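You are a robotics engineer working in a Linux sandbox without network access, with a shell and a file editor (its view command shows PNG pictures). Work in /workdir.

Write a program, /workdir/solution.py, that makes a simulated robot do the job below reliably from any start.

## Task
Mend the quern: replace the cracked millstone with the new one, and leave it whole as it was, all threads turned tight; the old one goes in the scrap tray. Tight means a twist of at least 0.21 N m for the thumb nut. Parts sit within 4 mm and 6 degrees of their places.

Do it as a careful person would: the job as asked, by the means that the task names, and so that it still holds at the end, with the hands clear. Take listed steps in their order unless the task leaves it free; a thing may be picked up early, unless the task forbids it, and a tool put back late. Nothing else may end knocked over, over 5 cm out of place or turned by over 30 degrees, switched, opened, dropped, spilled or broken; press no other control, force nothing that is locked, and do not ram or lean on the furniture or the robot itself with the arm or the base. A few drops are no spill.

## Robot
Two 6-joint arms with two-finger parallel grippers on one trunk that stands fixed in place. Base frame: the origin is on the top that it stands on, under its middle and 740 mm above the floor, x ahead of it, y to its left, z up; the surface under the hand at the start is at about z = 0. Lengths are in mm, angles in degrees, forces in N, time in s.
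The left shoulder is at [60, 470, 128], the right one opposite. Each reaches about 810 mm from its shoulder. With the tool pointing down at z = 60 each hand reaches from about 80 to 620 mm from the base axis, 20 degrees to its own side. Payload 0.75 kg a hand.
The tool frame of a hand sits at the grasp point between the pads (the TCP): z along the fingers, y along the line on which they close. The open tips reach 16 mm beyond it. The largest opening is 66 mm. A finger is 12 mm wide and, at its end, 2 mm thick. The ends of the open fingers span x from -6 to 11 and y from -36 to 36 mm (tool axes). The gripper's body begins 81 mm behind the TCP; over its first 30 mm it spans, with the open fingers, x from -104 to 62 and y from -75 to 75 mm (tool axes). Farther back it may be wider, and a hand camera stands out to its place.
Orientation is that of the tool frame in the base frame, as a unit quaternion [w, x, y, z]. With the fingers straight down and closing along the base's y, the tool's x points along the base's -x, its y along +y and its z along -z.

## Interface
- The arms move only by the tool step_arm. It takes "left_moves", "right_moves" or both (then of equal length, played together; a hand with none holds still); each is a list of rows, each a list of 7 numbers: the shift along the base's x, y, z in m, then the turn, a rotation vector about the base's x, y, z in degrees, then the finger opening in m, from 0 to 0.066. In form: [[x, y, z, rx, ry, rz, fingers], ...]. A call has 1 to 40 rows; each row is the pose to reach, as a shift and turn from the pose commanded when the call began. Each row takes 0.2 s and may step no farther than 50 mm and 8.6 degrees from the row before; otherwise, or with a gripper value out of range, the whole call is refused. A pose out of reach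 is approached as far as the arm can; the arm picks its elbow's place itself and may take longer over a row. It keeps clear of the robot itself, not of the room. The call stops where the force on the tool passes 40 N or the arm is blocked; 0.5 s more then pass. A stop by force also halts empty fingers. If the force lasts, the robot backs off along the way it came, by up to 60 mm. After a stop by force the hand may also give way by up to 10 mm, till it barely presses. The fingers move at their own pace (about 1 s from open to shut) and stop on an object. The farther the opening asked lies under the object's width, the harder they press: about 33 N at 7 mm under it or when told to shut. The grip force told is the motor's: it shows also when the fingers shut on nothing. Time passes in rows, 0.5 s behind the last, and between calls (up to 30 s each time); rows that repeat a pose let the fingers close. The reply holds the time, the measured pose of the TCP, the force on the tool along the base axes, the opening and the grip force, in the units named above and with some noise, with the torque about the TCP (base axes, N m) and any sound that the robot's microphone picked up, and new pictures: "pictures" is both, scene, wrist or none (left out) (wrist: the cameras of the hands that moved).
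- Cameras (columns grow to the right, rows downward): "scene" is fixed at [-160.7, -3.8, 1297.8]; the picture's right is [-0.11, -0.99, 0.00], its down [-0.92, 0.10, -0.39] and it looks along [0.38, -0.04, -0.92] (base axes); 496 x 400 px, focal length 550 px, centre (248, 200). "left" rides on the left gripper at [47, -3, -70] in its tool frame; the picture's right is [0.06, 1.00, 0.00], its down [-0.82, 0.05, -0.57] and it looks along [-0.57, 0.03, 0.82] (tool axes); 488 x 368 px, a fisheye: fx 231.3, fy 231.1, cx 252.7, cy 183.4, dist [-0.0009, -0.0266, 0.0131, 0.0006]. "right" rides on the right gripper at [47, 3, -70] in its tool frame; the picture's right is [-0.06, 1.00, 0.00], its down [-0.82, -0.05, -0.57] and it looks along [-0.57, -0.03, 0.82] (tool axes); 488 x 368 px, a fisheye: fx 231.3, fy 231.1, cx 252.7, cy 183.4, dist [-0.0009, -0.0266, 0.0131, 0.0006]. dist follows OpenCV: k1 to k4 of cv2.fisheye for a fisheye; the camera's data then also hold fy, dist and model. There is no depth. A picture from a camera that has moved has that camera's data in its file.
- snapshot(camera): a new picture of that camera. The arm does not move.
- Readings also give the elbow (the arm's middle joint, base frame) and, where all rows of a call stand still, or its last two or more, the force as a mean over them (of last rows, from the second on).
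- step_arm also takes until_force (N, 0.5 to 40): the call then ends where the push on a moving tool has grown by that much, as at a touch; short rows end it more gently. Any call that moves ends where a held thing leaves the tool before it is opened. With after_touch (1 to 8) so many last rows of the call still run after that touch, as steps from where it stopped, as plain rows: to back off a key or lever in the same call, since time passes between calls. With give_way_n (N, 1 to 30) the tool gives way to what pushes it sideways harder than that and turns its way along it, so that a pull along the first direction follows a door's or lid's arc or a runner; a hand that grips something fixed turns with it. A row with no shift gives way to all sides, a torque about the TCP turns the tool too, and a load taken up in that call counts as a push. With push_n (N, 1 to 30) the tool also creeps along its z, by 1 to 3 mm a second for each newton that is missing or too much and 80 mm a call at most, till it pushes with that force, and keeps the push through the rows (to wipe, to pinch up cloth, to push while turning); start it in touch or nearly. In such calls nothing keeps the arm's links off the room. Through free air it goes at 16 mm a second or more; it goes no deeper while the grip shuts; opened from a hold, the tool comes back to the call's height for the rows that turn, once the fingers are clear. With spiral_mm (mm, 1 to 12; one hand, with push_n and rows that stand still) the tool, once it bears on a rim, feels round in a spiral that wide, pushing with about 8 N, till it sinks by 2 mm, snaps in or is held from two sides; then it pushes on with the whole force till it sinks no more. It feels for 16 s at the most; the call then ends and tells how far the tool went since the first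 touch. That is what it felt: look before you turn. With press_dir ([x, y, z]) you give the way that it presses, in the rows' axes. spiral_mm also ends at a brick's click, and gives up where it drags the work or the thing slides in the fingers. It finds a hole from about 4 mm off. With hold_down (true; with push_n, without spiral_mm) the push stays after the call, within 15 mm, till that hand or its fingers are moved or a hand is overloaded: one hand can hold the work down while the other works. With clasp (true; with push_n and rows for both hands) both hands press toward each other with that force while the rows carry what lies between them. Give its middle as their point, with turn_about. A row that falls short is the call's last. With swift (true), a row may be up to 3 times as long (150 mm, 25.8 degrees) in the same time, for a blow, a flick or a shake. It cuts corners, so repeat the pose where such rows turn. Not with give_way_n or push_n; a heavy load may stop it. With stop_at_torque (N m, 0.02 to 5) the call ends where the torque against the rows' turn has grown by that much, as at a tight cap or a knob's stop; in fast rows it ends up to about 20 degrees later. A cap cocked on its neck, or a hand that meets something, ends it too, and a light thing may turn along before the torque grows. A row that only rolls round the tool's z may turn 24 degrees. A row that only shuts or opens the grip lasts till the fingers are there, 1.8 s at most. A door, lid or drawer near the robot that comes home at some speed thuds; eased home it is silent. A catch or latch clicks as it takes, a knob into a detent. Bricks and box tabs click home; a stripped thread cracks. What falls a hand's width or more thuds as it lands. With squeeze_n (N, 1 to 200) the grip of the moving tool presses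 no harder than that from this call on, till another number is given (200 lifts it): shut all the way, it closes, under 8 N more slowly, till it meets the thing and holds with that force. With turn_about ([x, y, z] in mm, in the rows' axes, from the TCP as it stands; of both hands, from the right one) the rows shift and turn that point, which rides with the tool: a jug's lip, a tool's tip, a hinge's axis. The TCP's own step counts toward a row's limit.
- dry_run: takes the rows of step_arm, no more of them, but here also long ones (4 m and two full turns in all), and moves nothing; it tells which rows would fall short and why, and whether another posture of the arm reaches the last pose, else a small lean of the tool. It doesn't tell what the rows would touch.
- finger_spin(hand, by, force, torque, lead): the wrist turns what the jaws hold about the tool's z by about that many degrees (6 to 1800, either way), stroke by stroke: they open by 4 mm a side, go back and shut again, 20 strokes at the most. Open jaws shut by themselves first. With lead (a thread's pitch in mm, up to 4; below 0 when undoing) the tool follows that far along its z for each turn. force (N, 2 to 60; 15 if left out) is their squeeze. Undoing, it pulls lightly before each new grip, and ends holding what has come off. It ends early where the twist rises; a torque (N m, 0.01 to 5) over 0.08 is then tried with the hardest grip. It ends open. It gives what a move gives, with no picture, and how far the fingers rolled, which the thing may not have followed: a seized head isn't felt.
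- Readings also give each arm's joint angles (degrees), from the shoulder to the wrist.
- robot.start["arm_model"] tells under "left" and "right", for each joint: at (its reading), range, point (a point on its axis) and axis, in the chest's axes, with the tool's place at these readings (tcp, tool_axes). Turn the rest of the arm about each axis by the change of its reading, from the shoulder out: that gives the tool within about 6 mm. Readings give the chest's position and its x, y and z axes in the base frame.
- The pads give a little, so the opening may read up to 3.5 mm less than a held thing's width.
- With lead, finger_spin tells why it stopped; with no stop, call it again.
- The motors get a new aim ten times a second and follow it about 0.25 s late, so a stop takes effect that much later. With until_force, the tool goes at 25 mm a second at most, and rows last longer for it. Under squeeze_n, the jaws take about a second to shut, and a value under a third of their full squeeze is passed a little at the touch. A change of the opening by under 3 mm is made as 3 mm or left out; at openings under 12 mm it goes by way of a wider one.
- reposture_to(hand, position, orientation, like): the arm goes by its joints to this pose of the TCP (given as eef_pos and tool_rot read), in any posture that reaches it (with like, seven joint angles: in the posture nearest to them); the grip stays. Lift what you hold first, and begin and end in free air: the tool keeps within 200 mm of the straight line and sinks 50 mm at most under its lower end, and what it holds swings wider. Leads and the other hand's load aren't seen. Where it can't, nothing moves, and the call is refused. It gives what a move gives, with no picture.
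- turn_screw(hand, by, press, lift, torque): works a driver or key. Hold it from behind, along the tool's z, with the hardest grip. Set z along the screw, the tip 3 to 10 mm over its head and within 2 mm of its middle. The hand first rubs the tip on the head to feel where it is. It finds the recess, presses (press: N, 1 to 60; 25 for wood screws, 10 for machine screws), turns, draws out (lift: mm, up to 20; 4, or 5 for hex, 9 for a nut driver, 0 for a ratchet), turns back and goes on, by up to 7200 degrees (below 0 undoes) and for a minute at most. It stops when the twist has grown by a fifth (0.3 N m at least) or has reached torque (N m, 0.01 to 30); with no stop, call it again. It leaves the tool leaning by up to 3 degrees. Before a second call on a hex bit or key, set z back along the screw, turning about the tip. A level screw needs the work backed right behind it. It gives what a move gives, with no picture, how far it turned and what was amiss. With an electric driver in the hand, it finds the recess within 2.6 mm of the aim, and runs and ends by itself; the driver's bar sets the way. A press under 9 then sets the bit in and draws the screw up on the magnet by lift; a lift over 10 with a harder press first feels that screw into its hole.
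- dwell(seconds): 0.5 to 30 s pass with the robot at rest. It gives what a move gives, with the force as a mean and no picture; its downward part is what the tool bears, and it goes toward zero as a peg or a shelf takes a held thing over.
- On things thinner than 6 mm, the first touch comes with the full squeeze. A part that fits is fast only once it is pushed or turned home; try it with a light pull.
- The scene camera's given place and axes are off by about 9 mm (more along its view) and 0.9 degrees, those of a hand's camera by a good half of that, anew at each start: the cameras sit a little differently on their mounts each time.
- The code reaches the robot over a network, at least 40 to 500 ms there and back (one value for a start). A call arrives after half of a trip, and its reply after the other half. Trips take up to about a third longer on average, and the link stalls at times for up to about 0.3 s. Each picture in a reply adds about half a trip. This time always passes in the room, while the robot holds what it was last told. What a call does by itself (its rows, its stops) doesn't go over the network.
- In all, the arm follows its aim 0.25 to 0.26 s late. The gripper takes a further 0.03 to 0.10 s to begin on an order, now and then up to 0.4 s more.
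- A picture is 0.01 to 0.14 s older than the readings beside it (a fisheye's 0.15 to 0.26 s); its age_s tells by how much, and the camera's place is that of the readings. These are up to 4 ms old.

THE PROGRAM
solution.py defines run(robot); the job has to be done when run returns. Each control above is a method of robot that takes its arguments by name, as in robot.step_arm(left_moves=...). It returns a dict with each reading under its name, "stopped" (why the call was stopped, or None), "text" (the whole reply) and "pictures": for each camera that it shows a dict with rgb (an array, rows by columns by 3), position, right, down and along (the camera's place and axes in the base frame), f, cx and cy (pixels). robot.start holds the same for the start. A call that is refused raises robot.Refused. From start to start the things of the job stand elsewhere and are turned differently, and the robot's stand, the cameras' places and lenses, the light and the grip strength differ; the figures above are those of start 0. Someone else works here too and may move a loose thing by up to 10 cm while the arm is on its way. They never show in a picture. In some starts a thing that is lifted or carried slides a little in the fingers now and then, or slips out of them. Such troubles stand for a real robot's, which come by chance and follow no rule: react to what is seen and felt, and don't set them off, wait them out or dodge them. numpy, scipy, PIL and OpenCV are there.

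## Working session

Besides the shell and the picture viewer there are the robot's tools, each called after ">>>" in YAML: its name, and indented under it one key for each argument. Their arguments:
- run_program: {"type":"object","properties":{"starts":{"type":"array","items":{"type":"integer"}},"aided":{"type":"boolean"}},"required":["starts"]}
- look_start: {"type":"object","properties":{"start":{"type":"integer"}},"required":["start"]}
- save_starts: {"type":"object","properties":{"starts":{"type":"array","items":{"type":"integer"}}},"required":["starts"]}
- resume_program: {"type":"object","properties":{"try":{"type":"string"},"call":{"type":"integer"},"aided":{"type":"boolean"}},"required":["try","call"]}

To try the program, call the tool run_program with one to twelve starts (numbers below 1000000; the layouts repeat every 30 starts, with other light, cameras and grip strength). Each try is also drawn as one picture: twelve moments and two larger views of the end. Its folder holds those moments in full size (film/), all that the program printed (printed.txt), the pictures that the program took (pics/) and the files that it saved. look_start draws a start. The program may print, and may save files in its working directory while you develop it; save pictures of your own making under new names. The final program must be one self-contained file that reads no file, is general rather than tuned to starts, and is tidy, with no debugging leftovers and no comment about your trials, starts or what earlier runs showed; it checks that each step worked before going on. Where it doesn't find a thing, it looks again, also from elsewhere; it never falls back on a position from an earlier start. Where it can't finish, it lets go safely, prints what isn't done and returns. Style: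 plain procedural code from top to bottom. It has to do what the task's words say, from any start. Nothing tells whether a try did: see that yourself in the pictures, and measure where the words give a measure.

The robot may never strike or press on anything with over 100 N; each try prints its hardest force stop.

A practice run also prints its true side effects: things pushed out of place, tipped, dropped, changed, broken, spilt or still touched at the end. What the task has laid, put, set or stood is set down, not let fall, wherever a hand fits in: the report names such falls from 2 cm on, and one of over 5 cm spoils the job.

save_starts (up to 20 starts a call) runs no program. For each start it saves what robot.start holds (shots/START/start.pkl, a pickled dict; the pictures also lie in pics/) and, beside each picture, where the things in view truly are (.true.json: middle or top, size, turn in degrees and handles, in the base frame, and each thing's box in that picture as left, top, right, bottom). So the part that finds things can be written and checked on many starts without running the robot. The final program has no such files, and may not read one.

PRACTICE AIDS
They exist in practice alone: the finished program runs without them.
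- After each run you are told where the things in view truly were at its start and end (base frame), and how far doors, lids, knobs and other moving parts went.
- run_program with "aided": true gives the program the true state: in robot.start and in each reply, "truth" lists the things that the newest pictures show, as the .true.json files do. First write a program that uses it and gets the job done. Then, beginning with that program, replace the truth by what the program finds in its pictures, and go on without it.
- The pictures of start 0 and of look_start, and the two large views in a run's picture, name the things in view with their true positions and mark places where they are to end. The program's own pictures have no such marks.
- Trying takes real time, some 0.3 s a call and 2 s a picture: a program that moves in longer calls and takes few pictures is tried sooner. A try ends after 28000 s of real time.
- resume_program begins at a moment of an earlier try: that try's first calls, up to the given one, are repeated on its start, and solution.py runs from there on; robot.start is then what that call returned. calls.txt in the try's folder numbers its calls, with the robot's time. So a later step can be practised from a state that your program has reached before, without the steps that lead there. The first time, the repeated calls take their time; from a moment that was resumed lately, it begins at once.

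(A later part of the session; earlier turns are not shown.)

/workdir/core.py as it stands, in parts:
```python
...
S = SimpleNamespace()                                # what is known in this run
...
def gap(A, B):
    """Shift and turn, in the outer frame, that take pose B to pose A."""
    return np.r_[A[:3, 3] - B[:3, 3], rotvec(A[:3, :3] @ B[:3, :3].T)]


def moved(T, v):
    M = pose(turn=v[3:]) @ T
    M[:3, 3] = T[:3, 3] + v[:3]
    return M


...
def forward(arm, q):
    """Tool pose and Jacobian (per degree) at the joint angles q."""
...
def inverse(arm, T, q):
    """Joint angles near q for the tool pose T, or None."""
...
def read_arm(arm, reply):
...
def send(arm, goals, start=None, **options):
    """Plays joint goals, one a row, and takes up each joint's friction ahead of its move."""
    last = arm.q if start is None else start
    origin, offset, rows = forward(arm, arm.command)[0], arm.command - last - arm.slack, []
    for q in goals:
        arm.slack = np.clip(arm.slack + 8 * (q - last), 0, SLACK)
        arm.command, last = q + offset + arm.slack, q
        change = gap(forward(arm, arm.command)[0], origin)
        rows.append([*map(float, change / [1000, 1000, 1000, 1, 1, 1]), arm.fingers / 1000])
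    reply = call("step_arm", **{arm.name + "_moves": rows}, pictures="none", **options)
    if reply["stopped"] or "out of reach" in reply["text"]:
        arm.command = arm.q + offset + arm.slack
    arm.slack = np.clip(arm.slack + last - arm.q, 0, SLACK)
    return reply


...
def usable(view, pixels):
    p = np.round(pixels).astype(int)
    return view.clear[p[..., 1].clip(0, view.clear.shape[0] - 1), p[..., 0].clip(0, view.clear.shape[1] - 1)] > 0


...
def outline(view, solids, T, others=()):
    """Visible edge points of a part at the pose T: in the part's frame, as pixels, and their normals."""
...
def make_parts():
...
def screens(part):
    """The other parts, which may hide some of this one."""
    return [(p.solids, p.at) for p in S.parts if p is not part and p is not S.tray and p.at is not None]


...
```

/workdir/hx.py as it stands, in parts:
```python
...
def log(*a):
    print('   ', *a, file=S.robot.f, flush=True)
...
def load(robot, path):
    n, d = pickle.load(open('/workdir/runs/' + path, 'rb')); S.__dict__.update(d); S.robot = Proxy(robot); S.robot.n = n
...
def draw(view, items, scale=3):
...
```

```bash
cd /workdir && cut -c1-200 runs/015_start0/log.txt | grep -v 'dwell\|snapshot' | sed 's/step_arm //; s/ T=\[[^]]*\]//' | head -215
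```

```text
    new millstone spotted 0.83 [302.5 201.2  11. ] yaw 60.1 tilt 0.0
    scrap tray spotted 0.76 [ 242.6 -212.2   11. ] yaw 1.3 tilt 0.0
    truth millstone [303.0, 202.0, 40.0] yaw 93.0 tilt 0
    truth scrap tray [244.0, -213.0, 22.0] yaw -88.0 tilt 0
    [ 396. -176.   11.] yaw 60.0 tilt 0.0 [ 428. -240.   11.] yaw 0.0 tilt 0.0
88 t=194.7  r rows=20 at=[312.6 -14.  198.4] tilt=[ 0.3 -0.2] j7=7.6 F=[-4.0, -7.4, -2.3] w=44.0/0.1
89 t=195.6  r rows=1 at=[312.2  -6.8 196.8] tilt=[ 0.4 -0.4] j7=7.2 F=[-3.7, -6.9, -2.7] w=44.0/0.0
90 t=196.8  r rows=3 at=[312.3  -3.9 174.7] tilt=[0. 0.] j7=7.1 F=[5.0, 9.0, 2.7] w=44.0/0.0
    thumb nut seen 0.81 [309.9  -3.7 123.6] yaw -47.0 tilt 0.0 change [ 0.1  0.1  0.1  0.  -0.  -0. ]
93 t=200.5  r rows=8 at=[311.   -3.2 175. ] tilt=[ 0.1 -0. ] j7=159.8 F=[3.5, 5.0, 1.6] w=44.0/0.0
94 t=202.7  r rows=8 at=[308.5  -6.2 147.5] tilt=[0. 0.] j7=159.7 F=[4.4, 7.6, 0.8] w=44.0/0.1
95 t=203.8  r rows=2 at=[309.4  -5.3 143.9] tilt=[-0.1 -0.1] j7=159.9 F=[-0.5, -0.6, 2.1] w=44.0/0.0
    thumb nut seen 0.73 [309.8  -4.1 123. ] yaw -47.0 tilt 0.0 change [-0.1  0.1 -0.2  0.  -0.  -0. ]
98 t=207.0 squeeze_n=20 r rows=2 at=[309.8  -6.1 141.2] tilt=[-0.6  0.1] j7=159.9 F=[-3.0, -4.0, 2.1] w=28.5/19.0
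99 t=209.2  r rows=8 at=[310.8  -1.9 141.6] tilt=[ 0.6 -0.4] j7=0.3 F=[1.6, 3.2, 0.6] w=28.5/18.9
100 t=211.5  r rows=8 at=[308.3  -5.3 142. ] tilt=[-0.5  0.1] j7=-159.6 F=[1.3, 1.3, 9.6] w=28.5/18.7
    stroke from -0.11024951554415452
    truth thumb nut [311.0, -5.0, 132.0] yaw -88.0 tilt 0
    truth quern base [317.0, -12.0, 75.0] yaw -48.0 tilt 0
101 t=212.7 squeeze_n=200 r rows=2 at=[308.7  -4.8 141.8] tilt=[-0.3  0. ] j7=-160.1 F=[-0.1, 2.2, 0.9] w=44.5/0.0
102 t=215.2  r rows=9 at=[309.   -4.5 140. ] tilt=[-0.4  0.2] j7=-0.5 F=[0.8, 0.1, 1.1] w=44.5/0.1
103 t=217.6  r rows=9 at=[309.3  -4.9 139.8] tilt=[-0.5  0.1] j7=159.6 F=[-1.5, -2.4, -1.2] w=44.5/0.1
104 t=218.6  r rows=2 at=[309.8  -4.8 140. ] tilt=[-0.1  0. ] j7=159.6 F=[3.5, 7.0, 1.2] w=44.5/0.0
105 t=219.7  r rows=2 at=[309.7  -5.3 143. ] tilt=[-0.2  0.1] j7=159.6 F=[0.0, -0.8, -1.8] w=44.5/0.0
    thumb nut seen 0.61 [309.8  -4.4 124.5] yaw -47.1 tilt 0.0 change [ 0.2  0.   1.1  0.   0.  -0. ]
108 t=223.0 squeeze_n=20 r rows=2 at=[310.1  -4.  143.3] tilt=[0.2 0. ] j7=159.5 F=[2.4, 5.6, -0.9] w=29.1/18.0
109 t=225.2  r rows=8 at=[309.8  -4.  144.1] tilt=[ 0.3 -0. ] j7=-0.1 F=[3.8, 5.4, -0.7] w=29.1/18.5
110 t=227.4  r rows=8 at=[309.9  -3.8 144.5] tilt=[0.4 0. ] j7=-159.8 F=[3.4, 6.1, 1.2] w=29.1/18.5
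    stroke from 0.9816762209561745
    truth thumb nut [311.0, -5.0, 133.0] yaw -129.0 tilt 0
    truth quern base [317.0, -12.0, 75.0] yaw -48.0 tilt 0
111 t=229.1 squeeze_n=200 r rows=2 at=[310.1  -3.8 144.5] tilt=[ 0.4 -0.1] j7=-160.2 F=[4.0, 6.7, 1.9] w=44.2/0.0
112 t=231.5  r rows=9 at=[309.8  -4.7 145.1] tilt=[ 0.4 -0.1] j7=-0.7 F=[0.6, 1.8, -1.6] w=44.2/0.1
113 t=234.0  r rows=9 at=[309.6  -5.6 145.6] tilt=[0.2 0. ] j7=159.7 F=[-1.1, -1.4, -2.1] w=44.2/0.1
114 t=235.0  r rows=2 at=[310.5  -4.7 144.5] tilt=[ 0.4 -0.2] j7=160.0 F=[1.1, 2.5, 2.1] w=44.2/0.0
    thumb nut seen 0.71 [309.7  -4.4 125.6] yaw -46.9 tilt 0.0 change [-0.1 -0.2  1.4  0.  -0.  -0. ]
117 t=238.2 squeeze_n=20 r rows=2 at=[309.8  -5.5 144. ] tilt=[-0.1 -0.2] j7=160.0 F=[-2.5, -4.6, 2.2] w=29.0/18.5
118 t=240.5  r rows=8 at=[310.3  -2.8 144.4] tilt=[ 0.7 -0.4] j7=0.6 F=[1.0, 3.3, 6.1] w=28.9/17.8
119 t=243.2  r rows=8 at=[309.3  -4.3 144.7] tilt=[ 0.1 -0.2] j7=-159.8 F=[-0.9, -2.8, 2.5] w=28.4/18.8
    stroke from 2.411286356480275
    truth thumb nut [311.0, -5.0, 134.0] yaw -175.0 tilt 0
    truth quern base [317.0, -12.0, 75.0] yaw -48.0 tilt 0
120 t=244.5 squeeze_n=200 r rows=2 at=[309.7  -4.  143.6] tilt=[ 0.3 -0.3] j7=-159.8 F=[1.4, 2.7, 1.4] w=44.4/0.0
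121 t=246.7  r rows=8 at=[309.4  -4.4 142.5] tilt=[ 0.  -0.2] j7=-0.5 F=[-0.6, -0.5, -0.5] w=44.4/0.0
122 t=248.9  r rows=8 at=[309.4  -5.1 142.8] tilt=[-0.1 -0.1] j7=159.6 F=[-0.5, -1.6, -0.5] w=44.4/0.0
123 t=250.0  r rows=2 at=[309.4  -5.  142.8] tilt=[-0.1 -0.1] j7=159.7 F=[-1.6, -3.4, -1.5] w=44.4/0.0
124 t=251.0  r rows=2 at=[309.8  -5.6 143.2] tilt=[-0.1  0.4] j7=159.6 F=[-2.0, -4.4, -1.7] w=44.4/0.0
125 t=252.1  r rows=2 at=[311.6  -4.9 147.4] tilt=[ 0.4 -0.2] j7=159.2 F=[5.0, 8.9, 0.9] w=44.4/0.1
126 t=253.1  r rows=2 at=[310.5  -4.5 146.8] tilt=[ 0.3 -0.3] j7=159.3 F=[4.3, 6.8, 1.6] w=44.4/0.1
127 t=254.3  r rows=2 at=[308.9  -6.4 146.1] tilt=[-0.4  0.1] j7=159.7 F=[-3.6, -6.0, -0.9] w=44.4/0.0
    thumb nut seen 0.72 [309.9  -4.8 126.5] yaw -47.0 tilt 0.0 change [-0.1 -0.2  0.9  0.  -0.  -0. ]
130 t=257.3 squeeze_n=20 r rows=2 at=[309.9  -6.4 146.1] tilt=[-0.3  0. ] j7=159.7 F=[-0.8, -2.1, 3.9] w=29.0/19.1
131 t=259.6  r rows=8 at=[310.   -3.6 146.5] tilt=[ 0.5 -0.1] j7=0.3 F=[0.4, 1.3, 0.1] w=28.6/17.2
132 t=261.8  r rows=8 at=[309.6  -4.6 147.2] tilt=[0.2 0.1] j7=-159.4 F=[-0.5, -0.8, 2.5] w=28.4/20.2
    stroke from 3.306568695107771
    truth thumb nut [311.0, -5.0, 136.0] yaw 151.0 tilt 0
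    truth quern base [317.0, -12.0, 75.0] yaw -48.0 tilt 0
133 t=263.2 squeeze_n=200 r rows=2 at=[310.1  -4.9 147.1] tilt=[-0.  -0.1] j7=-159.7 F=[0.3, 0.0, 2.0] w=44.4/0.0
134 t=265.5  r rows=8 at=[308.9  -4.8 143.8] tilt=[-0.1  0.2] j7=-0.6 F=[-0.8, -0.9, 0.4] w=44.4/0.0
135 t=267.8  r rows=8 at=[308.9  -5.5 144.2] tilt=[-0.4  0.1] j7=159.2 F=[1.1, 1.3, 0.5] w=44.4/0.0
136 t=268.9  r rows=2 at=[309.   -4.9 144.1] tilt=[-0.1  0.2] j7=159.5 F=[3.8, 6.8, 1.1] w=44.4/0.0
137 t=269.9  r rows=2 at=[310.1  -5.6 144.8] tilt=[0.  0.2] j7=158.9 F=[1.6, 2.0, -1.8] w=44.4/0.0
    thumb nut seen 0.70 [309.8  -4.9 127.9] yaw -47.0 tilt 0.0 change [ 0.1 -0.1  1.4  0.   0.  -0. ]
140 t=272.9 squeeze_n=20 r rows=2 at=[309.9  -6.7 147. ] tilt=[-0.1  0.2] j7=158.8 F=[1.4, 4.8, 0.6] w=29.1/17.8
141 t=275.2  r rows=8 at=[310.4  -2.2 148. ] tilt=[ 1.2 -0.4] j7=-0.5 F=[4.9, 10.7, 0.3] w=29.1/17.8
142 t=277.4  r rows=8 at=[308.3  -5.7 148.7] tilt=[0.1 0.2] j7=-159.9 F=[0.4, 0.8, 0.7] w=29.1/18.0
    stroke from 4.671693050285086
    truth thumb nut [311.0, -5.0, 137.0] yaw 110.0 tilt 0
    truth quern base [317.0, -12.0, 75.0] yaw -48.0 tilt 0
143 t=278.7 squeeze_n=200 r rows=2 at=[308.5  -5.7 149. ] tilt=[0.1 0.3] j7=-160.0 F=[-1.3, -1.0, -1.0] w=44.2/0.0
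144 t=280.9  r rows=8 at=[309.2  -6.5 147. ] tilt=[0.1 0. ] j7=-0.5 F=[0.7, 1.9, -1.1] w=44.2/0.0
145 t=283.1  r rows=8 at=[310.5  -6.  148.2] tilt=[ 0.3 -0.2] j7=159.6 F=[4.6, 7.8, 1.9] w=44.2/0.1
    thumb nut seen 0.77 [309.8  -5.3 128.9] yaw -47.0 tilt 0.1 change [-0.  -0.1  1.1  0.  -0.  -0. ]
148 t=286.1 squeeze_n=20 r rows=2 at=[309.6  -5.8 148.5] tilt=[ 0.3 -0.2] j7=160.1 F=[3.6, 6.1, 0.3] w=28.8/17.9
149 t=288.6  r rows=9 at=[310.   -2.5 149.8] tilt=[ 1.2 -0.4] j7=0.4 F=[5.0, 10.4, -0.2] w=28.5/19.3
150 t=291.2  r rows=9 at=[308.   -6.4 150.1] tilt=[0.2 0.3] j7=-159.7 F=[0.5, 1.1, 1.0] w=28.5/18.7
    stroke from 5.773531009254498
    truth thumb nut [311.0, -5.0, 138.0] yaw 64.0 tilt 0
    truth quern base [317.0, -12.0, 75.0] yaw -48.0 tilt 0
151 t=292.5 squeeze_n=200 r rows=2 at=[308.5  -6.1 150.3] tilt=[0.3 0.1] j7=-159.9 F=[1.5, 2.3, 0.5] w=44.5/0.1
152 t=294.7  r rows=8 at=[309.8  -6.5 151.5] tilt=[ 0.4 -0.1] j7=-0.4 F=[-1.3, -1.5, -1.4] w=44.5/0.1
153 t=296.9  r rows=8 at=[310.   -6.  150.4] tilt=[ 0.5 -0.2] j7=159.6 F=[0.5, 1.8, -0.1] w=44.5/0.0
154 t=298.0  r rows=2 at=[310.7  -6.1 149.5] tilt=[ 0.3 -0.3] j7=160.0 F=[-1.5, -2.9, -0.1] w=44.5/0.1
    thumb nut seen 0.77 [309.7  -5.3 130.2] yaw -47.0 tilt 0.1 change [ 0.1 -0.1  1.1  0.  -0.  -0. ]
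157 t=301.2 squeeze_n=20 r rows=2 at=[309.8  -6.3 147.5] tilt=[-0.1 -0.1] j7=160.0 F=[1.2, 0.5, 5.4] w=29.1/18.8
158 t=303.5  r rows=8 at=[310.4  -2.8 148. ] tilt=[ 1.  -0.4] j7=0.5 F=[3.3, 4.8, 0.5] w=29.0/18.0
159 t=305.8  r rows=8 at=[308.8  -5.3 148.4] tilt=[-0.1 -0. ] j7=-159.6 F=[1.0, 1.1, 7.3] w=29.0/18.4
    stroke from 6.83523656744768
    truth thumb nut [311.0, -5.0, 140.0] yaw 24.0 tilt 0
    truth quern base [317.0, -12.0, 75.0] yaw -48.0 tilt 0
160 t=307.3  r rows=4 at=[308.9  -5.8 155.2] tilt=[-0.1 -0.2] j7=-159.7 F=[-1.9, -4.2, -2.4] w=29.0/18.1
    CHECKPOINT unscrewed 160
161 t=308.5  r rows=3 at=[308.7  -6.7 165.1] tilt=[-0.1 -0.2] j7=-159.8 F=[-4.2, -6.1, -3.4] w=29.0/18.5
162 t=309.9  r rows=4 at=[309.2  -5.5 181.3] tilt=[-0.1 -0.1] j7=-160.1 F=[-3.8, -7.2, -2.9] w=29.0/18.2
    thumb nut seen 0.37 [307.2  -7.2 156.1] yaw -46.7 tilt 0.6 change [-3.  -2.2 -0.2  0.4  0.5 -0. ]
    truth thumb nut [311.0, -5.0, 173.0] yaw 25.0 tilt 0
165 t=312.5  r rows=2 at=[309.4  -5.8 199.9] tilt=[-0.2 -0.1] j7=-160.0 F=[-3.7, -7.3, -3.1] w=29.0/17.8
166 t=317.1  r rows=20 at=[ 372.6 -121.1  203.1] tilt=[ 0.4 -0.4] j7=-77.3 F=[4.8, 4.6, 0.5] w=29.0/18.6
167 t=321.8  r rows=20 at=[ 432.2 -239.8  203.5] tilt=[ 0.6 -0.4] j7=3.3 F=[5.8, 2.5, 0.4] w=29.0/18.2
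168 t=324.6  r rows=11 at=[ 430.2 -240.7   65.4] tilt=[0.  0.2] j7=2.9 F=[0.9, 0.4, 1.2] w=29.0/18.5
    thumb nut seen 0.56 [ 432.8 -239.1   39.7] yaw 120.2 tilt 0.9 change [ 3.6  2.  -0.4  0.6 -0.9  0. ]
171 t=327.5  r rows=4 at=[ 426.  -241.7   47.8] tilt=[-0.5  1.1] j7=3.5 F=[-0.9, -0.5, -0.1] w=29.0/18.0
172 t=328.8  r rows=3 at=[ 425.2 -242.    36.6] tilt=[-0.5  1.2] j7=3.1 F=[1.4, 0.4, 0.6] w=29.0/18.3
173 t=329.8  r rows=2 at=[ 424.1 -242.4   30.5] tilt=[-0.9  1.8] j7=3.1 F=[0.2, -0.1, 0.6] w=29.0/18.0
174 t=330.9  r rows=2 at=[ 425.1 -240.8   26.3] tilt=[-0.5  1. ] j7=3.3 F=[-2.6, -1.6, 7.8] w=29.0/18.6
175 t=331.9  r rows=2 at=[ 425.8 -240.1   25.8] tilt=[-0.3  0.7] j7=3.4 F=[-2.8, -2.0, 11.7] w=29.0/18.3
176 t=332.9  r rows=2 at=[ 426.3 -240.2   24.8] tilt=[-0.1  0.5] j7=3.3 F=[-4.5, -1.7, 18.9] w=28.9/17.6
177 t=334.0  r rows=2 at=[ 426.3 -240.2   24.8] tilt=[-0.1  0.5] j7=3.3 F=[-4.1, -1.0, 21.3] w=28.9/18.2
178 t=335.4 squeeze_n=200 r rows=2 at=[ 420.2 -231.1   24.8] tilt=[0.1 0.7] j7=4.5 F=[-7.6, 0.6, 26.0] w=51.1/0.1
179 t=336.9  r rows=4 at=[ 425.5 -245.2   55.9] tilt=[-0.8  1.8] j7=3.1 F=[0.5, -0.2, -3.1] w=51.9/0.1
    thumb nut seen 0.34 [ 428.1 -238.5    0.6] yaw 120.1 tilt 0.7 change [-0.7  0.1  1.3  0.  -0.1  0.1]
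    truth thumb nut [423.0, -242.0, 18.0] yaw -167.0 tilt 0
    CHECKPOINT nut 181
182 t=340.2  r rows=6 at=[ 424.2 -244.6  192.8] tilt=[-0.9  1.6] j7=3.8 F=[0.9, 0.3, -1.5] w=51.9/0.1
183 t=344.9  r rows=20 at=[313.7 -14.3 195.2] tilt=[-0.1 -0.1] j7=112.5 F=[-3.5, -7.2, -3.9] w=51.9/0.0
184 t=345.7  r rows=1 at=[309.6  -6.2 195.1] tilt=[ 0.1 -0.2] j7=116.0 F=[-4.2, -6.8, -3.4] w=51.9/0.0
185 t=346.8  r rows=2 at=[310.3  -4.2 177.9] tilt=[-0.1 -0. ] j7=116.2 F=[5.0, 9.2, 2.4] w=51.9/0.1
    crank seen 0.65 [310.1  -4.9 114.5] yaw -47.0 tilt 0.0 change [ 0.4 -0.3 -0.1  0.   0.  -0.1]
188 t=349.4  r rows=3 at=[311.9  -8.4 154.3] tilt=[-0.2  0.1] j7=115.7 F=[4.9, 7.7, 2.6] w=51.9/0.0
    crank seen 0.64 [310.1  -5.2 114.2] yaw -47.0 tilt 0.1 change [-0.2  0.2 -0.2  0.   0.  -0.1]
191 t=352.3  r rows=4 at=[311.1  -7.1 133.5] tilt=[ 0.3 -0. ] j7=116.1 F=[0.5, 1.6, -0.8] w=51.9/0.1
192 t=353.4  r rows=2 at=[311.2  -6.9 132.3] tilt=[ 0.4 -0.1] j7=116.1 F=[1.1, 2.4, 1.2] w=51.9/0.0
    crank seen 0.68 [310.2  -4.9 113.5] yaw -47.1 tilt 0.2 change [-0.2 -0.  -0.4  0.1  0.1 -0.1]
195 t=356.1 squeeze_n=200 r rows=2 at=[311.6  -7.7 132. ] tilt=[ 0. -0.] j7=116.1 F=[1.0, 0.7, 4.3] w=29.5/33.1
196 t=357.5  r rows=3 at=[311.8  -7.5 139.5] tilt=[-0.1  0. ] j7=116.1 F=[-3.7, -5.9, -3.6] w=29.5/32.9
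197 t=359.1  r rows=5 at=[311.8  -7.7 157.2] tilt=[-0.5  0.2] j7=116.0 F=[-1.0, -1.7, -2.5] w=29.5/32.9
198 t=360.6  r rows=4 at=[311.6  -7.2 172.4] tilt=[ 0.3 -0. ] j7=115.8 F=[-1.0, -1.3, -4.4] w=29.5/33.0
    crank seen 0.71 [309.6  -5.  154.1] yaw -47.1 tilt 0.7 change [-0.6 -0.8 -0.2  0.1  0.3 -0.2]
    truth quern crank [312.0, -7.0, 181.0] yaw -48.0 tilt 0
    truth quern base [317.0, -12.0, 75.0] yaw -48.0 tilt 0
201 t=363.0  r rows=2 at=[311.9  -6.5 174.9] tilt=[ 0.1 -0.1] j7=116.0 F=[-4.5, -5.5, -4.9] w=29.5/33.5
202 t=367.6  r rows=20 at=[ 381.5 -137.7  179.7] tilt=[ 0.5 -0. ] j7=16.2 F=[5.6, 4.5, -1.2] w=29.5/32.9
203 t=369.5  r rows=6 at=[ 399.9 -173.8  179.1] tilt=[ 0.7 -0.5] j7=-11.3 F=[5.4, 5.2, -1.3] w=29.5/33.1
204 t=371.9  r rows=9 at=[ 397.9 -173.5   61.6] tilt=[ 0.9 -0.1] j7=-11.8 F=[0.0, 0.2, 0.3] w=29.5/33.2
    crank seen 0.60 [ 396.6 -175.3   42.5] yaw 59.9 tilt 0.7 change [ 0.   0.5  0.  -0.2  0.6  0.1]
207 t=374.9  r rows=4 at=[ 398.4 -173.2   47. ] tilt=[ 0.4 -0.5] j7=-11.3 F=[0.4, 0.4, 0.2] w=29.5/32.9
208 t=376.3  r rows=4 at=[ 396.3 -175.    29. ] tilt=[ 0.4 -0.4] j7=-11.5 F=[-0.2, -0.1, 1.5] w=29.5/32.5
209 t=377.3  r rows=2 at=[ 396.5 -174.8   27.8] tilt=[ 0.7 -0.7] j7=-11.5 F=[-3.0, -2.7, 16.4] w=29.5/33.3
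210 t=378.4  r rows=2 at=[ 398.  -173.4   27.7] tilt=[ 1.1 -1.2] j7=-11.4 F=[-3.3, -3.9, 20.6] w=29.5/33.1
211 t=379.4  r rows=2 at=[ 398.  -173.4   27.6] tilt=[ 1.1 -1.2] j7=-11.4 F=[-5.5, -3.8, 23.7] w=29.5/32.9
212 t=380.9 squeeze_n=200 r rows=2 at=[ 406.2 -179.4   25.3] tilt=[ 1.2 -1.8] j7=-11.3 F=[1.6, -2.3, 17.8] w=52.1/0.1
213 t=382.3  r rows=4 at=[ 395.6 -177.5   54.3] tilt=[-0.2  0.4] j7=-11.3 F=[-0.5, 0.6, -2.9] w=52.5/0.1
    crank seen 0.49 [ 397.2 -175.9   10.7] yaw 60.0 tilt 1.3 change [ 0.1 -0.8  1.8 -1.7  0.5 -0.1]
    truth quern crank [397.0, -176.0, 36.0] yaw 59.0 tilt 0
    CHECKPOINT crank 215
216 t=385.9  r rows=6 at=[ 395.8 -177.3  169.2] tilt=[-0.1  0.4] j7=-11.0 F=[0.7, 0.1, -2.6] w=52.5/0.0
217 t=388.3  r rows=9 at=[309.2  -2.5 167.8] tilt=[-0.1 -0. ] j7=6.3 F=[-3.9, -7.0, -2.4] w=52.5/0.0
218 t=389.4  r rows=2 at=[310.9  -0.  158.3] tilt=[ 0.3 -0.2] j7=6.1 F=[3.3, 5.7, 2.9] w=52.5/0.2
    cracked millstone seen 0.63 [309.9  -4.6  64.3] yaw -47.7 tilt 0.0 change [-0.2 -0.2 -0.   0.   0.  -0.6]
221 t=392.3  r rows=3 at=[311.8  -1.5 125.9] tilt=[-0.2  0.2] j7=6.9 F=[4.9, 7.4, 0.9] w=52.5/0.1
    cracked millstone seen 0.53 [309.6  -4.3  64.4] yaw -46.0 tilt 0.1 change [0.1 0.1 0.  0.1 0.  1.9]
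224 t=395.2  r rows=4 at=[311.6  -1.4 106.3] tilt=[ 0.3 -0.2] j7=5.5 F=[3.7, 7.0, 0.2] w=52.5/0.0
    cracked millstone seen 0.54 [309.8  -4.2  64. ] yaw -42.8 tilt 0.2 change [-0.  -0.1  0.   0.  -0.   3.2]
227 t=397.8  r rows=2 at=[310.1  -2.5 106.6] tilt=[-0.1  0.2] j7=2.5 F=[0.1, 0.4, -1.1] w=52.5/0.0
228 t=398.8  r rows=2 at=[310.4  -1.6 106.9] tilt=[0.3 0. ] j7=2.2 F=[-0.2, 1.8, -1.2] w=52.5/0.1
    cracked millstone seen 0.51 [309.6  -3.8  64.1] yaw -41.1 tilt 0.2 change [ 0.   0.1 -0.1  0.1  0.   1.6]
231 t=401.9 squeeze_n=200 r rows=2 at=[310.7  -1.6 107.7] tilt=[ 0.2 -0.1] j7=1.9 F=[0.6, -0.6, -0.2] w=26.6/33.4
232 t=403.3 squeeze_n=200 r rows=2 at=[310.9  -1.6 108.1] tilt=[ 0.2 -0.1] j7=1.9 F=[-0.2, 0.4, -2.7] w=51.6/0.1
233 t=404.8  r rows=3 at=[310.1  -2.7 150.8] tilt=[0. 0.] j7=0.5 F=[-3.1, -6.4, -2.0] w=51.6/0.0
    cracked millstone seen 0.60 [309.7  -4.3  64.5] yaw -45.4 tilt 0.3 change [ 0.   0.3  0.1  0.1  0.  -4.4]
236 t=407.6  r rows=3 at=[310.9   0.1 134.8] tilt=[ 0.7 -0. ] j7=4.2 F=[1.8, 5.2, 0.8] w=51.6/0.1
    cracked millstone seen 0.61 [309.8  -4.4  64.4] yaw -43.9 tilt 0.4 change [ 0.1 -0.2  0.1  0.1  0.1  1.6]
239 t=410.8  r rows=5 at=[310.8  -1.7 105. ] tilt=[ 0.5 -0. ] j7=3.5 F=[4.2, 6.0, 0.6] w=51.6/0.0
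240 t=411.8  r rows=2 at=[310.1  -3.3 107.5] tilt=[0.  0.3] j7=3.0 F=[-1.7, -3.2, -2.1] w=51.6/0.1
241 t=412.8  r rows=2 at=[311.   -1.5 107.6] tilt=[ 0.6 -0.1] j7=3.1 F=[2.6, 4.8, 0.7] w=51.6/0.1
    cracked millstone seen 0.52 [309.9  -3.9  64.2] yaw -44.3 tilt 0.4 change [-0.1 -0.  -0.2  0.  -0.  -0.3]
244 t=415.8 squeeze_n=200 r rows=2 at=[311.   -1.6 108. ] tilt=[0.7 0.1] j7=3.0 F=[3.0, 6.3, 0.3] w=26.5/33.0
245 t=417.2 squeeze_n=200 r rows=2 at=[311.2  -1.3 108. ] tilt=[0.8 0.1] j7=3.0 F=[2.7, 4.8, 0.0] w=52.5/0.1
246 t=418.6  r rows=3 at=[310.6  -2.8 151.1] tilt=[0.4 0.3] j7=3.1 F=[-3.6, -6.2, -1.7] w=52.5/0.1
    cracked millstone seen 0.51 [309.8  -4.1  64.2] yaw -42.5 tilt 0.5 change [-0.   0.2  0.   0.1 -0.   1.5]
249 t=421.6  r rows=3 at=[312.8  -1.5 130.7] tilt=[ 0.4 -0.2] j7=2.1 F=[4.1, 5.0, 1.7] w=52.5/0.0
    cracked millstone seen 0.62 [309.8  -4.   64.1] yaw -45.5 tilt 0.5 change [-0.1 -0.1  0.1 -0.   0.  -2.8]
252 t=424.5  r rows=4 at=[311.1  -1.8 105. ] tilt=[0.6 0. ] j7=4.3 F=[3.8, 6.2, 0.6] w=52.5/0.0
253 t=425.5  r rows=2 at=[310.6  -2.5 107.9] tilt=[0.3 0.3] j7=4.9 F=[-1.5, -3.2, -1.7] w=52.5/0.1
254 t=426.6  r rows=2 at=[311.3  -1.2 108.1] tilt=[ 0.8 -0. ] j7=4.7 F=[-1.6, -2.5, -0.3] w=52.5/0.1
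    cracked millstone seen 0.55 [309.8  -4.2  63.9] yaw -44.5 tilt 0.5 change [ 0.  -0.  -0.1 -0.  -0.   1.2]
257 t=429.4 squeeze_n=200 r rows=2 at=[311.3  -1.2 108.4] tilt=[ 0.8 -0. ] j7=4.7 F=[0.9, 1.2, 3.8] w=26.4/33.4
258 t=430.9 squeeze_n=200 r rows=2 at=[311.4  -1.2 108.8] tilt=[0.6 0. ] j7=4.7 F=[-1.6, -2.4, -0.9] w=52.4/0.1
259 t=432.3  r rows=3 at=[311.1  -1.3 149.4] tilt=[0.6 0. ] j7=3.8 F=[-2.9, -7.9, -3.4] w=52.4/0.0
    cracked millstone seen 0.60 [309.5  -4.4  64.2] yaw -45.8 tilt 0.5 change [-0.1 -0.1  0.1 -0.   0.  -1.6]
262 t=435.4  r rows=3 at=[311.   -1.7 130.7] tilt=[ 0.4 -0.1] j7=5.3 F=[2.7, 3.4, -0.5] w=52.4/0.1
    cracked millstone seen 0.65 [309.5  -4.2  64.2] yaw -45.9 tilt 0.5 change [ 0.   0.1  0.   0.1  0.  -0.1]
265 t=438.2  r rows=4 at=[311.5  -1.7 110.1] tilt=[1.  0.1] j7=4.8 F=[-0.7, -0.2, 1.6] w=52.4/0.0
266 t=439.2  r rows=2 at=[310.4  -2.4 105.5] tilt=[0.2 0.1] j7=5.1 F=[-1.8, -4.1, -0.4] w=52.4/0.1
267 t=440.2  r rows=2 at=[309.7  -2.6 105.5] tilt=[0.3 0.5] j7=5.3 F=[0.6, 2.3, -1.1] w=52.4/0.1
268 t=441.3  r rows=2 at=[311.5  -1.6 105.9] tilt=[ 0.7 -0.1] j7=5.2 F=[3.9, 6.6, -0.5] w=52.4/0.0
269 t=442.3  r rows=2 at=[311.3  -2.4 107.1] tilt=[0.5 0.1] j7=5.1 F=[0.2, -0.8, -1.8] w=52.4/0.0
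    cracked millstone seen 0.59 [309.8  -3.8  64. ] yaw -45.8 tilt 0.6 change [ 0.1  0.  -0.2  0.  -0.   0.3]
272 t=445.2 squeeze_n=200 r rows=2 at=[310.9  -2.1 108.4] tilt=[0.4 0. ] j7=5.2 F=[2.2, 2.7, -1.4] w=26.3/33.1
273 t=446.7 squeeze_n=200 r rows=2 at=[310.2  -2.3 110.6] tilt=[0.4 0.2] j7=5.1 F=[-0.6, -0.9, -1.9] w=52.2/0.0
274 t=448.1  r rows=3 at=[310.6  -0.7 151. ] tilt=[0.7 0.1] j7=4.9 F=[-4.0, -6.2, -1.5] w=52.2/0.1
    cracked millstone seen 0.57 [309.9  -3.7  64.1] yaw -45.1 tilt 0.6 change [ 0.2  0.2  0.  -0.   0.   0.3]
277 t=451.0  r rows=3 at=[311.3  -0.1 130.1] tilt=[0.6 0. ] j7=4.1 F=[3.8, 7.9, 1.3] w=52.2/0.0
    cracked millstone seen 0.61 [310.1  -3.6  64.3] yaw -44.3 tilt 0.5 change [-0.   0.3  0.1 -0.  -0.   0.9]
280 t=453.9  r rows=4 at=[310.8  -2.6 104.1] tilt=[0.6 0.3] j7=3.3 F=[4.6, 6.3, 2.9] w=52.2/0.0
281 t=455.0  r rows=2 at=[310.8  -2.8 104.3] tilt=[0.6 0.3] j7=3.3 F=[-1.1, -0.1, -1.6] w=52.2/0.0
282 t=456.0  r rows=2 at=[311.3  -0.8 110.1] tilt=[0.9 0.1] j7=3.4 F=[-1.5, -3.8, -1.3] w=52.2/0.0
283 t=457.1  r rows=2 at=[313.4  -1.  109.7] tilt=[ 0.9 -0.5] j7=3.4 F=[1.7, 2.0, 1.1] w=52.2/0.1
284 t=458.2  r rows=2 at=[312.   -1.9 109. ] tilt=[ 0.4 -0.2] j7=3.5 F=[-2.1, -4.0, -0.2] w=52.2/0.0
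285 t=459.2  r rows=2 at=[311.4  -1.4 108.7] tilt=[0.5 0.1] j7=3.8 F=[-1.7, -3.0, 0.3] w=52.2/0.1
    cracked millstone seen 0.54 [310.   -3.3  64. ] yaw -45.8 tilt 0.6 change [ 0.1 -0.  -0.1  0.1 -0.  -1.3]
288 t=462.2 squeeze_n=200 r rows=2 at=[311.1  -1.2 107.9] tilt=[0.5 0.2] j7=3.8 F=[-3.3, -5.9, 0.2] w=26.4/33.5
289 t=463.6 squeeze_n=200 r rows=2 at=[311.1  -1.1 107.8] tilt=[0.5 0.2] j7=3.8 F=[-2.6, -3.7, -1.0] w=52.4/0.1
290 t=465.1  r rows=3 at=[311.6  -0.9 152. ] tilt=[0.7 0.1] j7=5.1 F=[-2.9, -5.3, -2.2] w=52.4/0.1
    cracked millstone seen 0.59 [310.2  -3.7  64.1] yaw -45.3 tilt 0.7 change [ 0.   0.  -0.   0.1  0.   0.2]
293 t=468.1  r rows=3 at=[311.6  -0.8 129.6] tilt=[0.6 0.2] j7=4.4 F=[4.7, 8.9, 1.5] w=52.4/0.1
    cracked millstone seen 0.65 [310.1  -3.4  63.9] yaw -45.5 tilt 0.7 change [-0.  -0.1  0.1  0.   0.   0. ]
296 t=471.1  r rows=4 at=[310.3  -2.8 106.9] tilt=[0.3 0.3] j7=4.6 F=[-2.0, -4.2, -1.1] w=52.4/0.0
297 t=472.1  r rows=2 at=[310.9  -1.5 106.8] tilt=[0.6 0.2] j7=4.8 F=[-2.9, -5.7, -1.6] w=52.4/0.0
    cracked millstone seen 0.58 [310.   -3.2  64. ] yaw -43.1 tilt 0.7 change [-0.  -0.1 -0.  -0.  -0.   2.6]
300 t=474.7  r rows=2 at=[311.4  -0.7 106.6] tilt=[0.8 0.1] j7=2.9 F=[-1.5, -4.4, -0.1] w=52.4/0.1
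    cracked millstone seen 0.53 [310.1  -3.3  63.8] yaw -43.7 tilt 0.7 change [-0.   0.1 -0.1 -0.  -0.  -0.8]
303 t=477.6 squeeze_n=200 r rows=2 at=[311.4  -0.6 106.5] tilt=[0.8 0.1] j7=2.9 F=[-0.9, -1.2, 2.7] w=26.5/33.1
304 t=479.1 squeeze_n=200 r rows=2 at=[311.5  -0.5 106.5] tilt=[0.8 0.1] j7=2.9 F=[-1.1, -2.7, 0.4] w=52.5/0.0
    calls 304 real 459 cpu 10
```

```bash
cd /workdir && export OMP_NUM_THREADS=1 && cat > t11.py <<'EOF'
from hx import *
n,d=pickle.load(open('runs/010_start0/ck_cal.pkl','rb')); S.__dict__.update(d)
start,L=pickle.load(open('runs/015_start0/log.pkl','rb'))
arm=S.arms['right']; C=forward(arm,arm.command)[0]; qc=arm.command
X=[];Y=[]
for n,name,kw,r in L:
    if name!='step_arm' or 'right_moves' not in kw: continue
    row=np.array(kw['right_moves'][-1]); C=moved(C,np.r_[row[:3]*1000,row[3:6]])
    read_arm(arm,r); qc=inverse(arm,C,arm.q)
    J=forward(arm,arm.q)[1].copy(); J[:3]*=180/np.pi/1000
    tau=J.T@np.r_[r['right_wrist_force'],r['right_torque']]
    X.append(qc-arm.q);Y.append(tau)
    if 168<=n<=179 or 204<=n<=213: print(n,'cmd-read',gap(C,arm.read)[:3],'dq',np.round(qc-arm.q,2).tolist(),'tau',np.round(tau,2).tolist(),r['right_wrist_force'])
X=np.array(X);Y=np.array(Y)
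for j in range(6):
    p=np.polyfit(X[:,j],Y[:,j],1); print(j,p.round(3).tolist(),np.std(Y[:,j]-np.polyval(p,X[:,j])).round(3),np.std(Y[:,j]).round(3))
EOF
python3 t11.py
```

```text
168 cmd-read [0.1 1.5 3.4] dq [0.12, -0.44, -0.02, 0.09, -0.1, 0.03] tau [-0.05, -0.49, -0.55, -0.04, -0.11, -0.01] [0.9, 0.4, 1.2]
171 cmd-read [-0.3  1.7  3.8] dq [0.18, -0.47, -0.07, 0.1, 0.12, 0.06] tau [0.03, 0.02, 0.27, -0.01, 0.11, -0.01] [-0.9, -0.5, -0.1]
172 cmd-read [0.2 2.  3.4] dq [0.23, -0.3, -0.25, -0.03, 0.2, -0.02] tau [-0.15, -0.31, -0.57, -0.12, -0.21, -0.02] [1.4, 0.4, 0.6]
173 cmd-read [1.1 2.4 3.6] dq [0.24, -0.56, 0.11, -0.09, -0.55, 0.39] tau [-0.09, -0.18, -0.11, -0.01, 0.06, 0.01] [0.2, -0.1, 0.6]
174 cmd-read [1.1 1.3 0.9] dq [0.1, -0.19, 0.12, -0.03, -0.58, 0.31] tau [0.01, -2.93, -0.81, 0.01, 0.76, 0.01] [-2.6, -1.6, 7.8]
175 cmd-read [ 1.3 -0.6 -2.9] dq [-0.17, 0.22, 0.26, 0.05, -0.79, -0.2] tau [-0.14, -4.53, -1.63, 0.0, 0.88, 0.06] [-2.8, -2.0, 11.7]
176 cmd-read [ 0.7 -1.9 -5.9] dq [-0.27, 0.64, 0.23, 0.03, -0.61, -0.28] tau [0.38, -7.48, -3.01, 0.13, 1.16, 0.04] [-4.5, -1.7, 18.9]
177 cmd-read [ -0.   -3.5 -10. ] dq [-0.36, 1.16, 0.29, -0.07, -0.59, -0.36] tau [0.54, -8.61, -3.89, 0.2, 1.0, 0.04] [-4.1, -1.0, 21.3]
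178 cmd-read [  6.  -12.6 -10. ] dq [-1.69, 1.19, 0.23, -0.38, -0.54, -1.53] tau [1.83, -10.35, -4.3, 0.55, 1.49, 0.21] [-7.6, 0.6, 26.0]
179 cmd-read [ 4.2  3.6 17. ] dq [0.19, -1.83, -0.7, -0.15, 0.12, 0.3] tau [-0.17, 1.22, 0.63, -0.09, -0.17, -0.01] [0.5, -0.2, -3.1]
204 cmd-read [1.5 1.4 4.3] dq [0.07, -0.19, -0.58, -0.16, 0.39, -0.09] tau [0.05, -0.05, -0.03, 0.05, 0.07, 0.03] [0.0, 0.2, 0.3]
207 cmd-read [0.4 0.6 3.8] dq [0.06, -0.7, 0.35, -0.06, -0.5, 0.13] tau [0.01, -0.07, -0.18, 0.05, -0.05, 0.01] [0.4, 0.4, 0.2]
208 cmd-read [ 1.8 -0.3  3.5] dq [-0.17, -0.56, 0.19, -0.0, -0.38, -0.09] tau [-0.0, -0.42, -0.09, -0.01, 0.27, 0.04] [-0.2, -0.1, 1.5]
209 cmd-read [ 1.4 -0.4 -2.4] dq [-0.16, 0.14, 0.29, 0.01, -0.81, 0.27] tau [0.06, -6.63, -2.69, 0.08, 1.04, -0.08] [-3.0, -2.7, 16.4]
210 cmd-read [-0.4 -0.7 -6.6] dq [-0.05, 0.64, 0.36, 0.05, -0.7, 0.33] tau [-0.29, -8.44, -3.49, 0.01, 1.19, -0.04] [-3.3, -3.9, 20.6]
211 cmd-read [ -0.9  -2.3 -10.5] dq [-0.18, 1.13, 0.37, 0.1, -0.6, 0.39] tau [0.4, -9.68, -3.77, 0.25, 1.49, -0.05] [-5.5, -3.8, 23.7]
212 cmd-read [-9.2  3.8 -8.1] dq [0.97, 0.87, 0.27, 0.39, 0.37, 0.25] tau [-1.18, -7.71, -4.44, -0.1, 0.19, -0.06] [1.6, -2.3, 17.8]
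213 cmd-read [ 4.   3.9 19.2] dq [0.02, -2.06, -0.66, 0.08, 0.07, -0.06] tau [0.38, 1.18, 0.68, 0.1, -0.11, -0.03] [-0.5, 0.6, -2.9]
0 [-0.825, -0.052] 0.264 0.316
1 [-1.314, -1.784] 1.829 2.126
2 [-1.944, -1.374] 1.169 1.491
3 [-0.275, 0.022] 0.112 0.117
4 [-0.299, -0.072] 1.011 1.017
5 [-0.045, 0.006] 0.026 0.03
```

```bash
cd /workdir && export OMP_NUM_THREADS=1 && cat > vw.py <<'EOF'
"""vw.py run n1 n2 ... : montage of views (by call number) with the outlines known AFTER the view (state of next view) """
from hx import *
import argparse
a=argparse.ArgumentParser(); a.add_argument('run'); a.add_argument('n',type=int,nargs='*'); a.add_argument('-s',type=float,default=2); a.add_argument('-c',type=int,default=2); a.add_argument('-x',type=int,nargs=4); a.add_argument('-o',action='store_true')
a=a.parse_args(); make_parts()
V=pickle.load(open(f'runs/{a.run}/views.pkl','rb'))
if not a.n: print([(v.n, v.arm.name[0] if v.arm else 's') for v in V]); sys.exit()
ims=[]
for n in a.n:
    v=min(V,key=lambda v:abs(v.n-n)); items=[]
    st=getattr(v,'after',v.state)
    for p in S.parts: p.at=st[p.name][0]
    if a.o:
        for p in S.parts:
            if p.at is not None:
                P,px,_=outline(v,p.solids,p.at,screens(p)); items.append((px[usable(v,px)],(0,255,0)))
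    im=draw(v,items,a.s)
    if a.x: im=im[int(a.x[1]*a.s):int(a.x[3]*a.s),int(a.x[0]*a.s):int(a.x[2]*a.s)]
    im=im.copy(); cv2.putText(im,str(v.n),(4,16),0,0.6,(0,255,255),2); ims.append(im)
h=max(i.shape[0] for i in ims); w=max(i.shape[1] for i in ims)
ims=[cv2.copyMakeBorder(i,0,h-i.shape[0],0,w-i.shape[1],0) for i in ims]
while len(ims)%a.c: ims.append(np.zeros_like(ims[0]))
cv2.imwrite('v/a.png',np.vstack([np.hstack(ims[i:i+a.c]) for i in range(0,len(ims),a.c)]))
EOF
python3 vw.py 015_start0; python3 vw.py 015_start0 164 170 181 187 200 215 220 223 226 -c 3 -s 1.35
```

```text
[(87, 's'), (92, 'r'), (97, 'r'), (107, 'r'), (116, 'r'), (129, 'r'), (139, 'r'), (147, 'r'), (156, 'r'), (164, 'r'), (170, 'r'), (181, 'r'), (187, 'r'), (190, 'r'), (194, 'r'), (200, 'r'), (206, 'r'), (215, 'r'), (220, 'r'), (223, 'r'), (226, 'r'), (230, 'r'), (235, 'r'), (238, 'r'), (243, 'r'), (248, 'r'), (251, 'r'), (256, 'r'), (261, 'r'), (264, 'r'), (271, 'r'), (276, 'r'), (279, 'r'), (287, 'r'), (292, 'r'), (295, 'r'), (299, 'r'), (302, 'r')]
```

View /workdir/v/a.png

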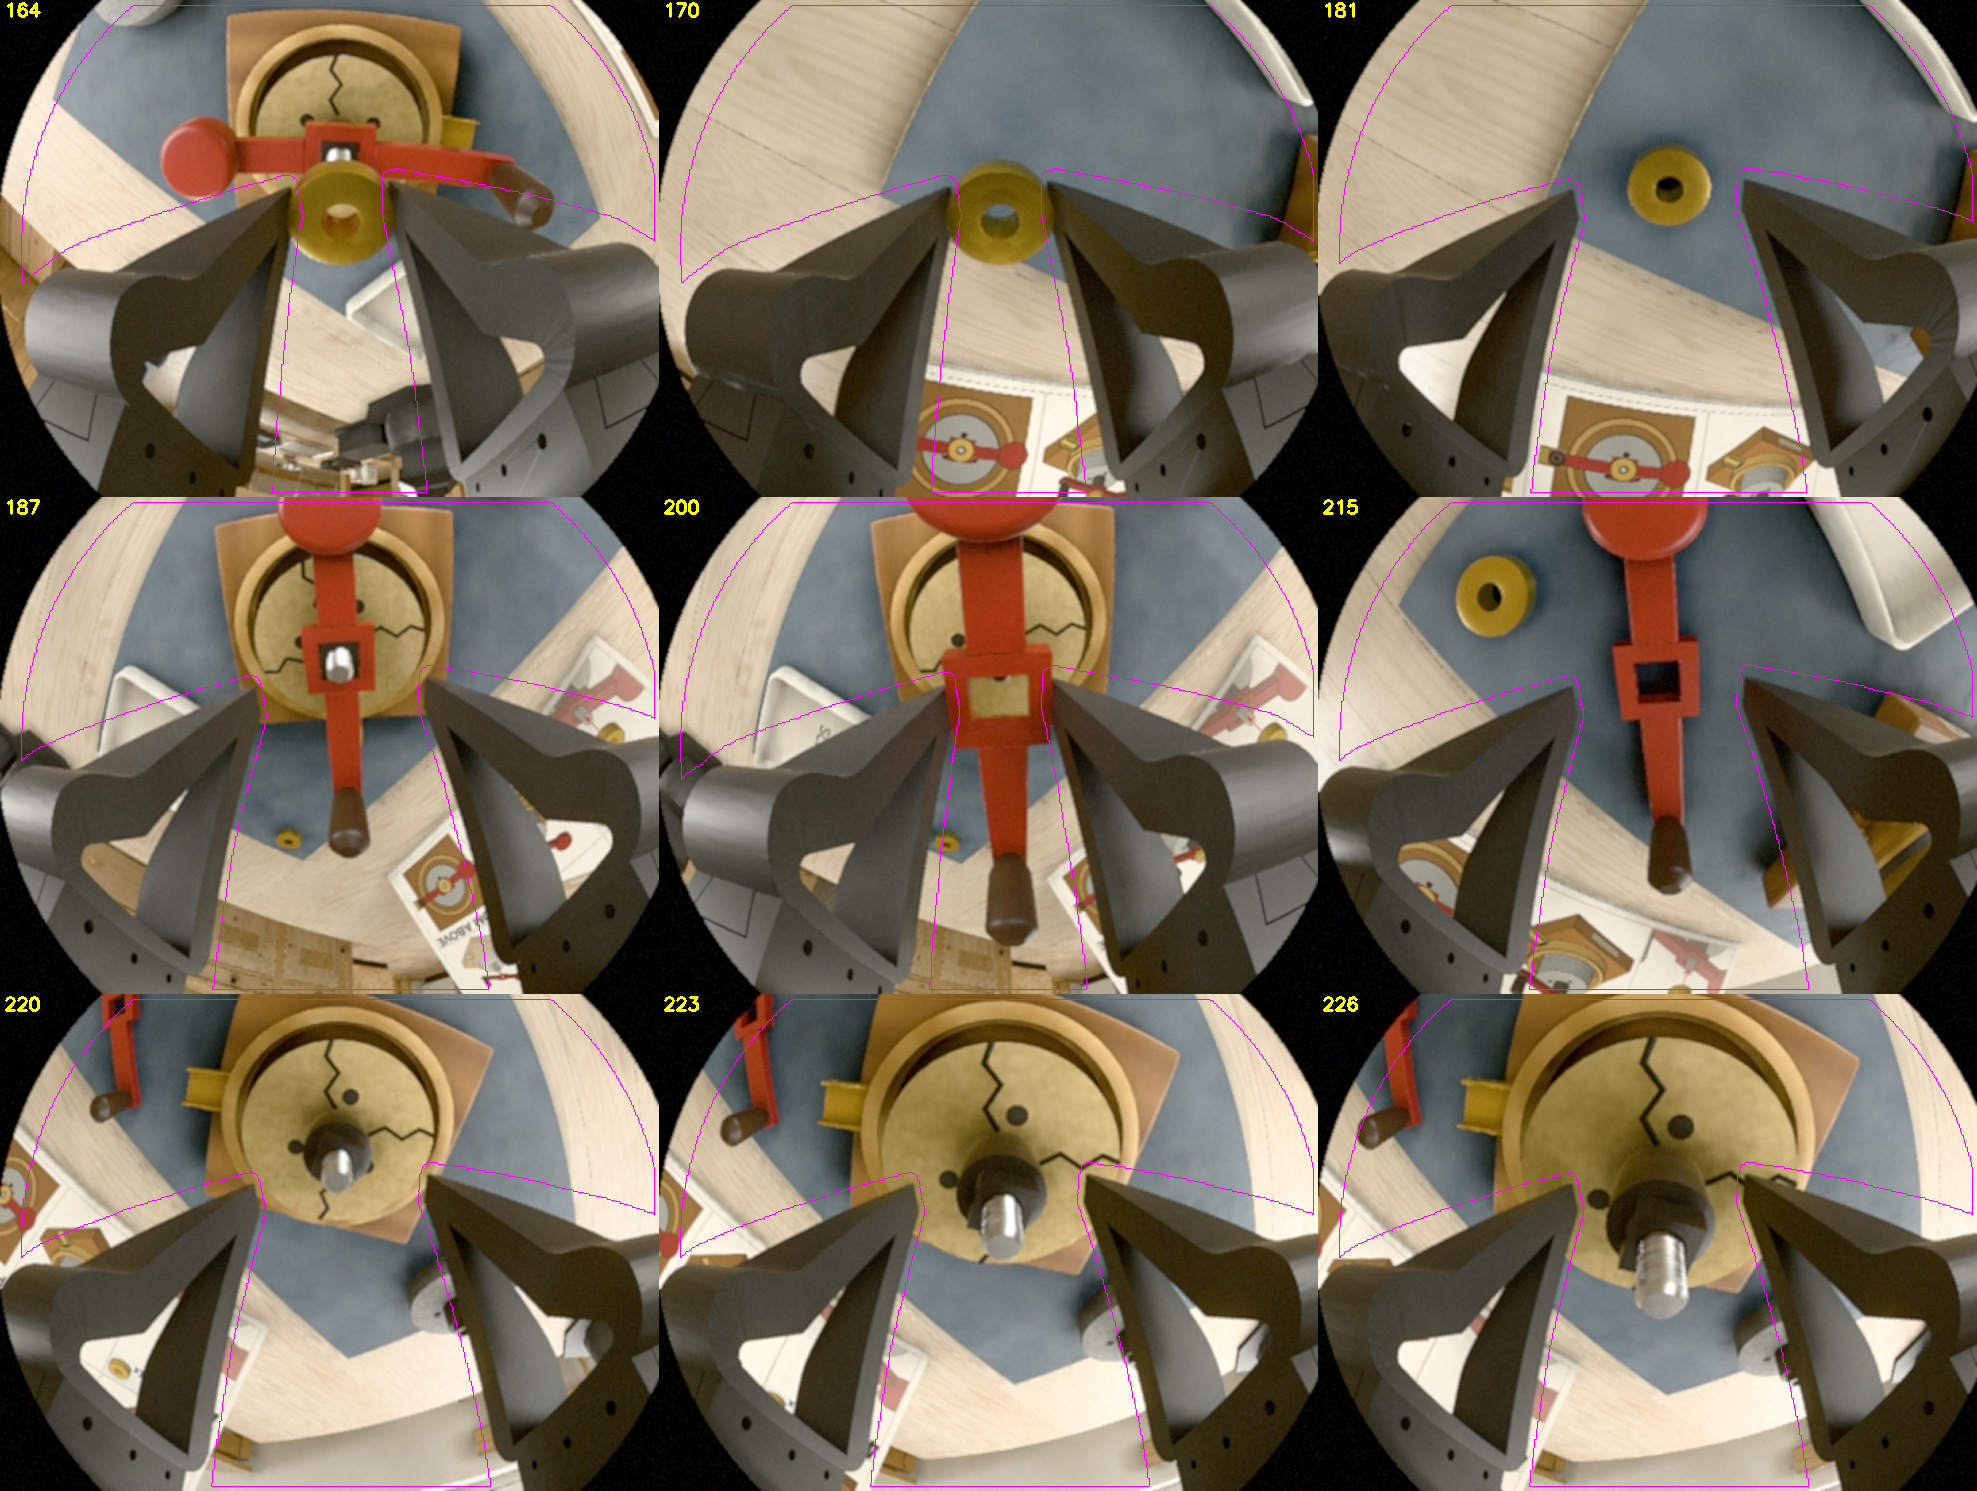

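```bash
cd /workdir && export OMP_NUM_THREADS=1 && python3 vw.py 015_start0 220 226 194 215 -c 2 -s 4 -x 140 40 360 260 -o
```

```text
(no output)
```

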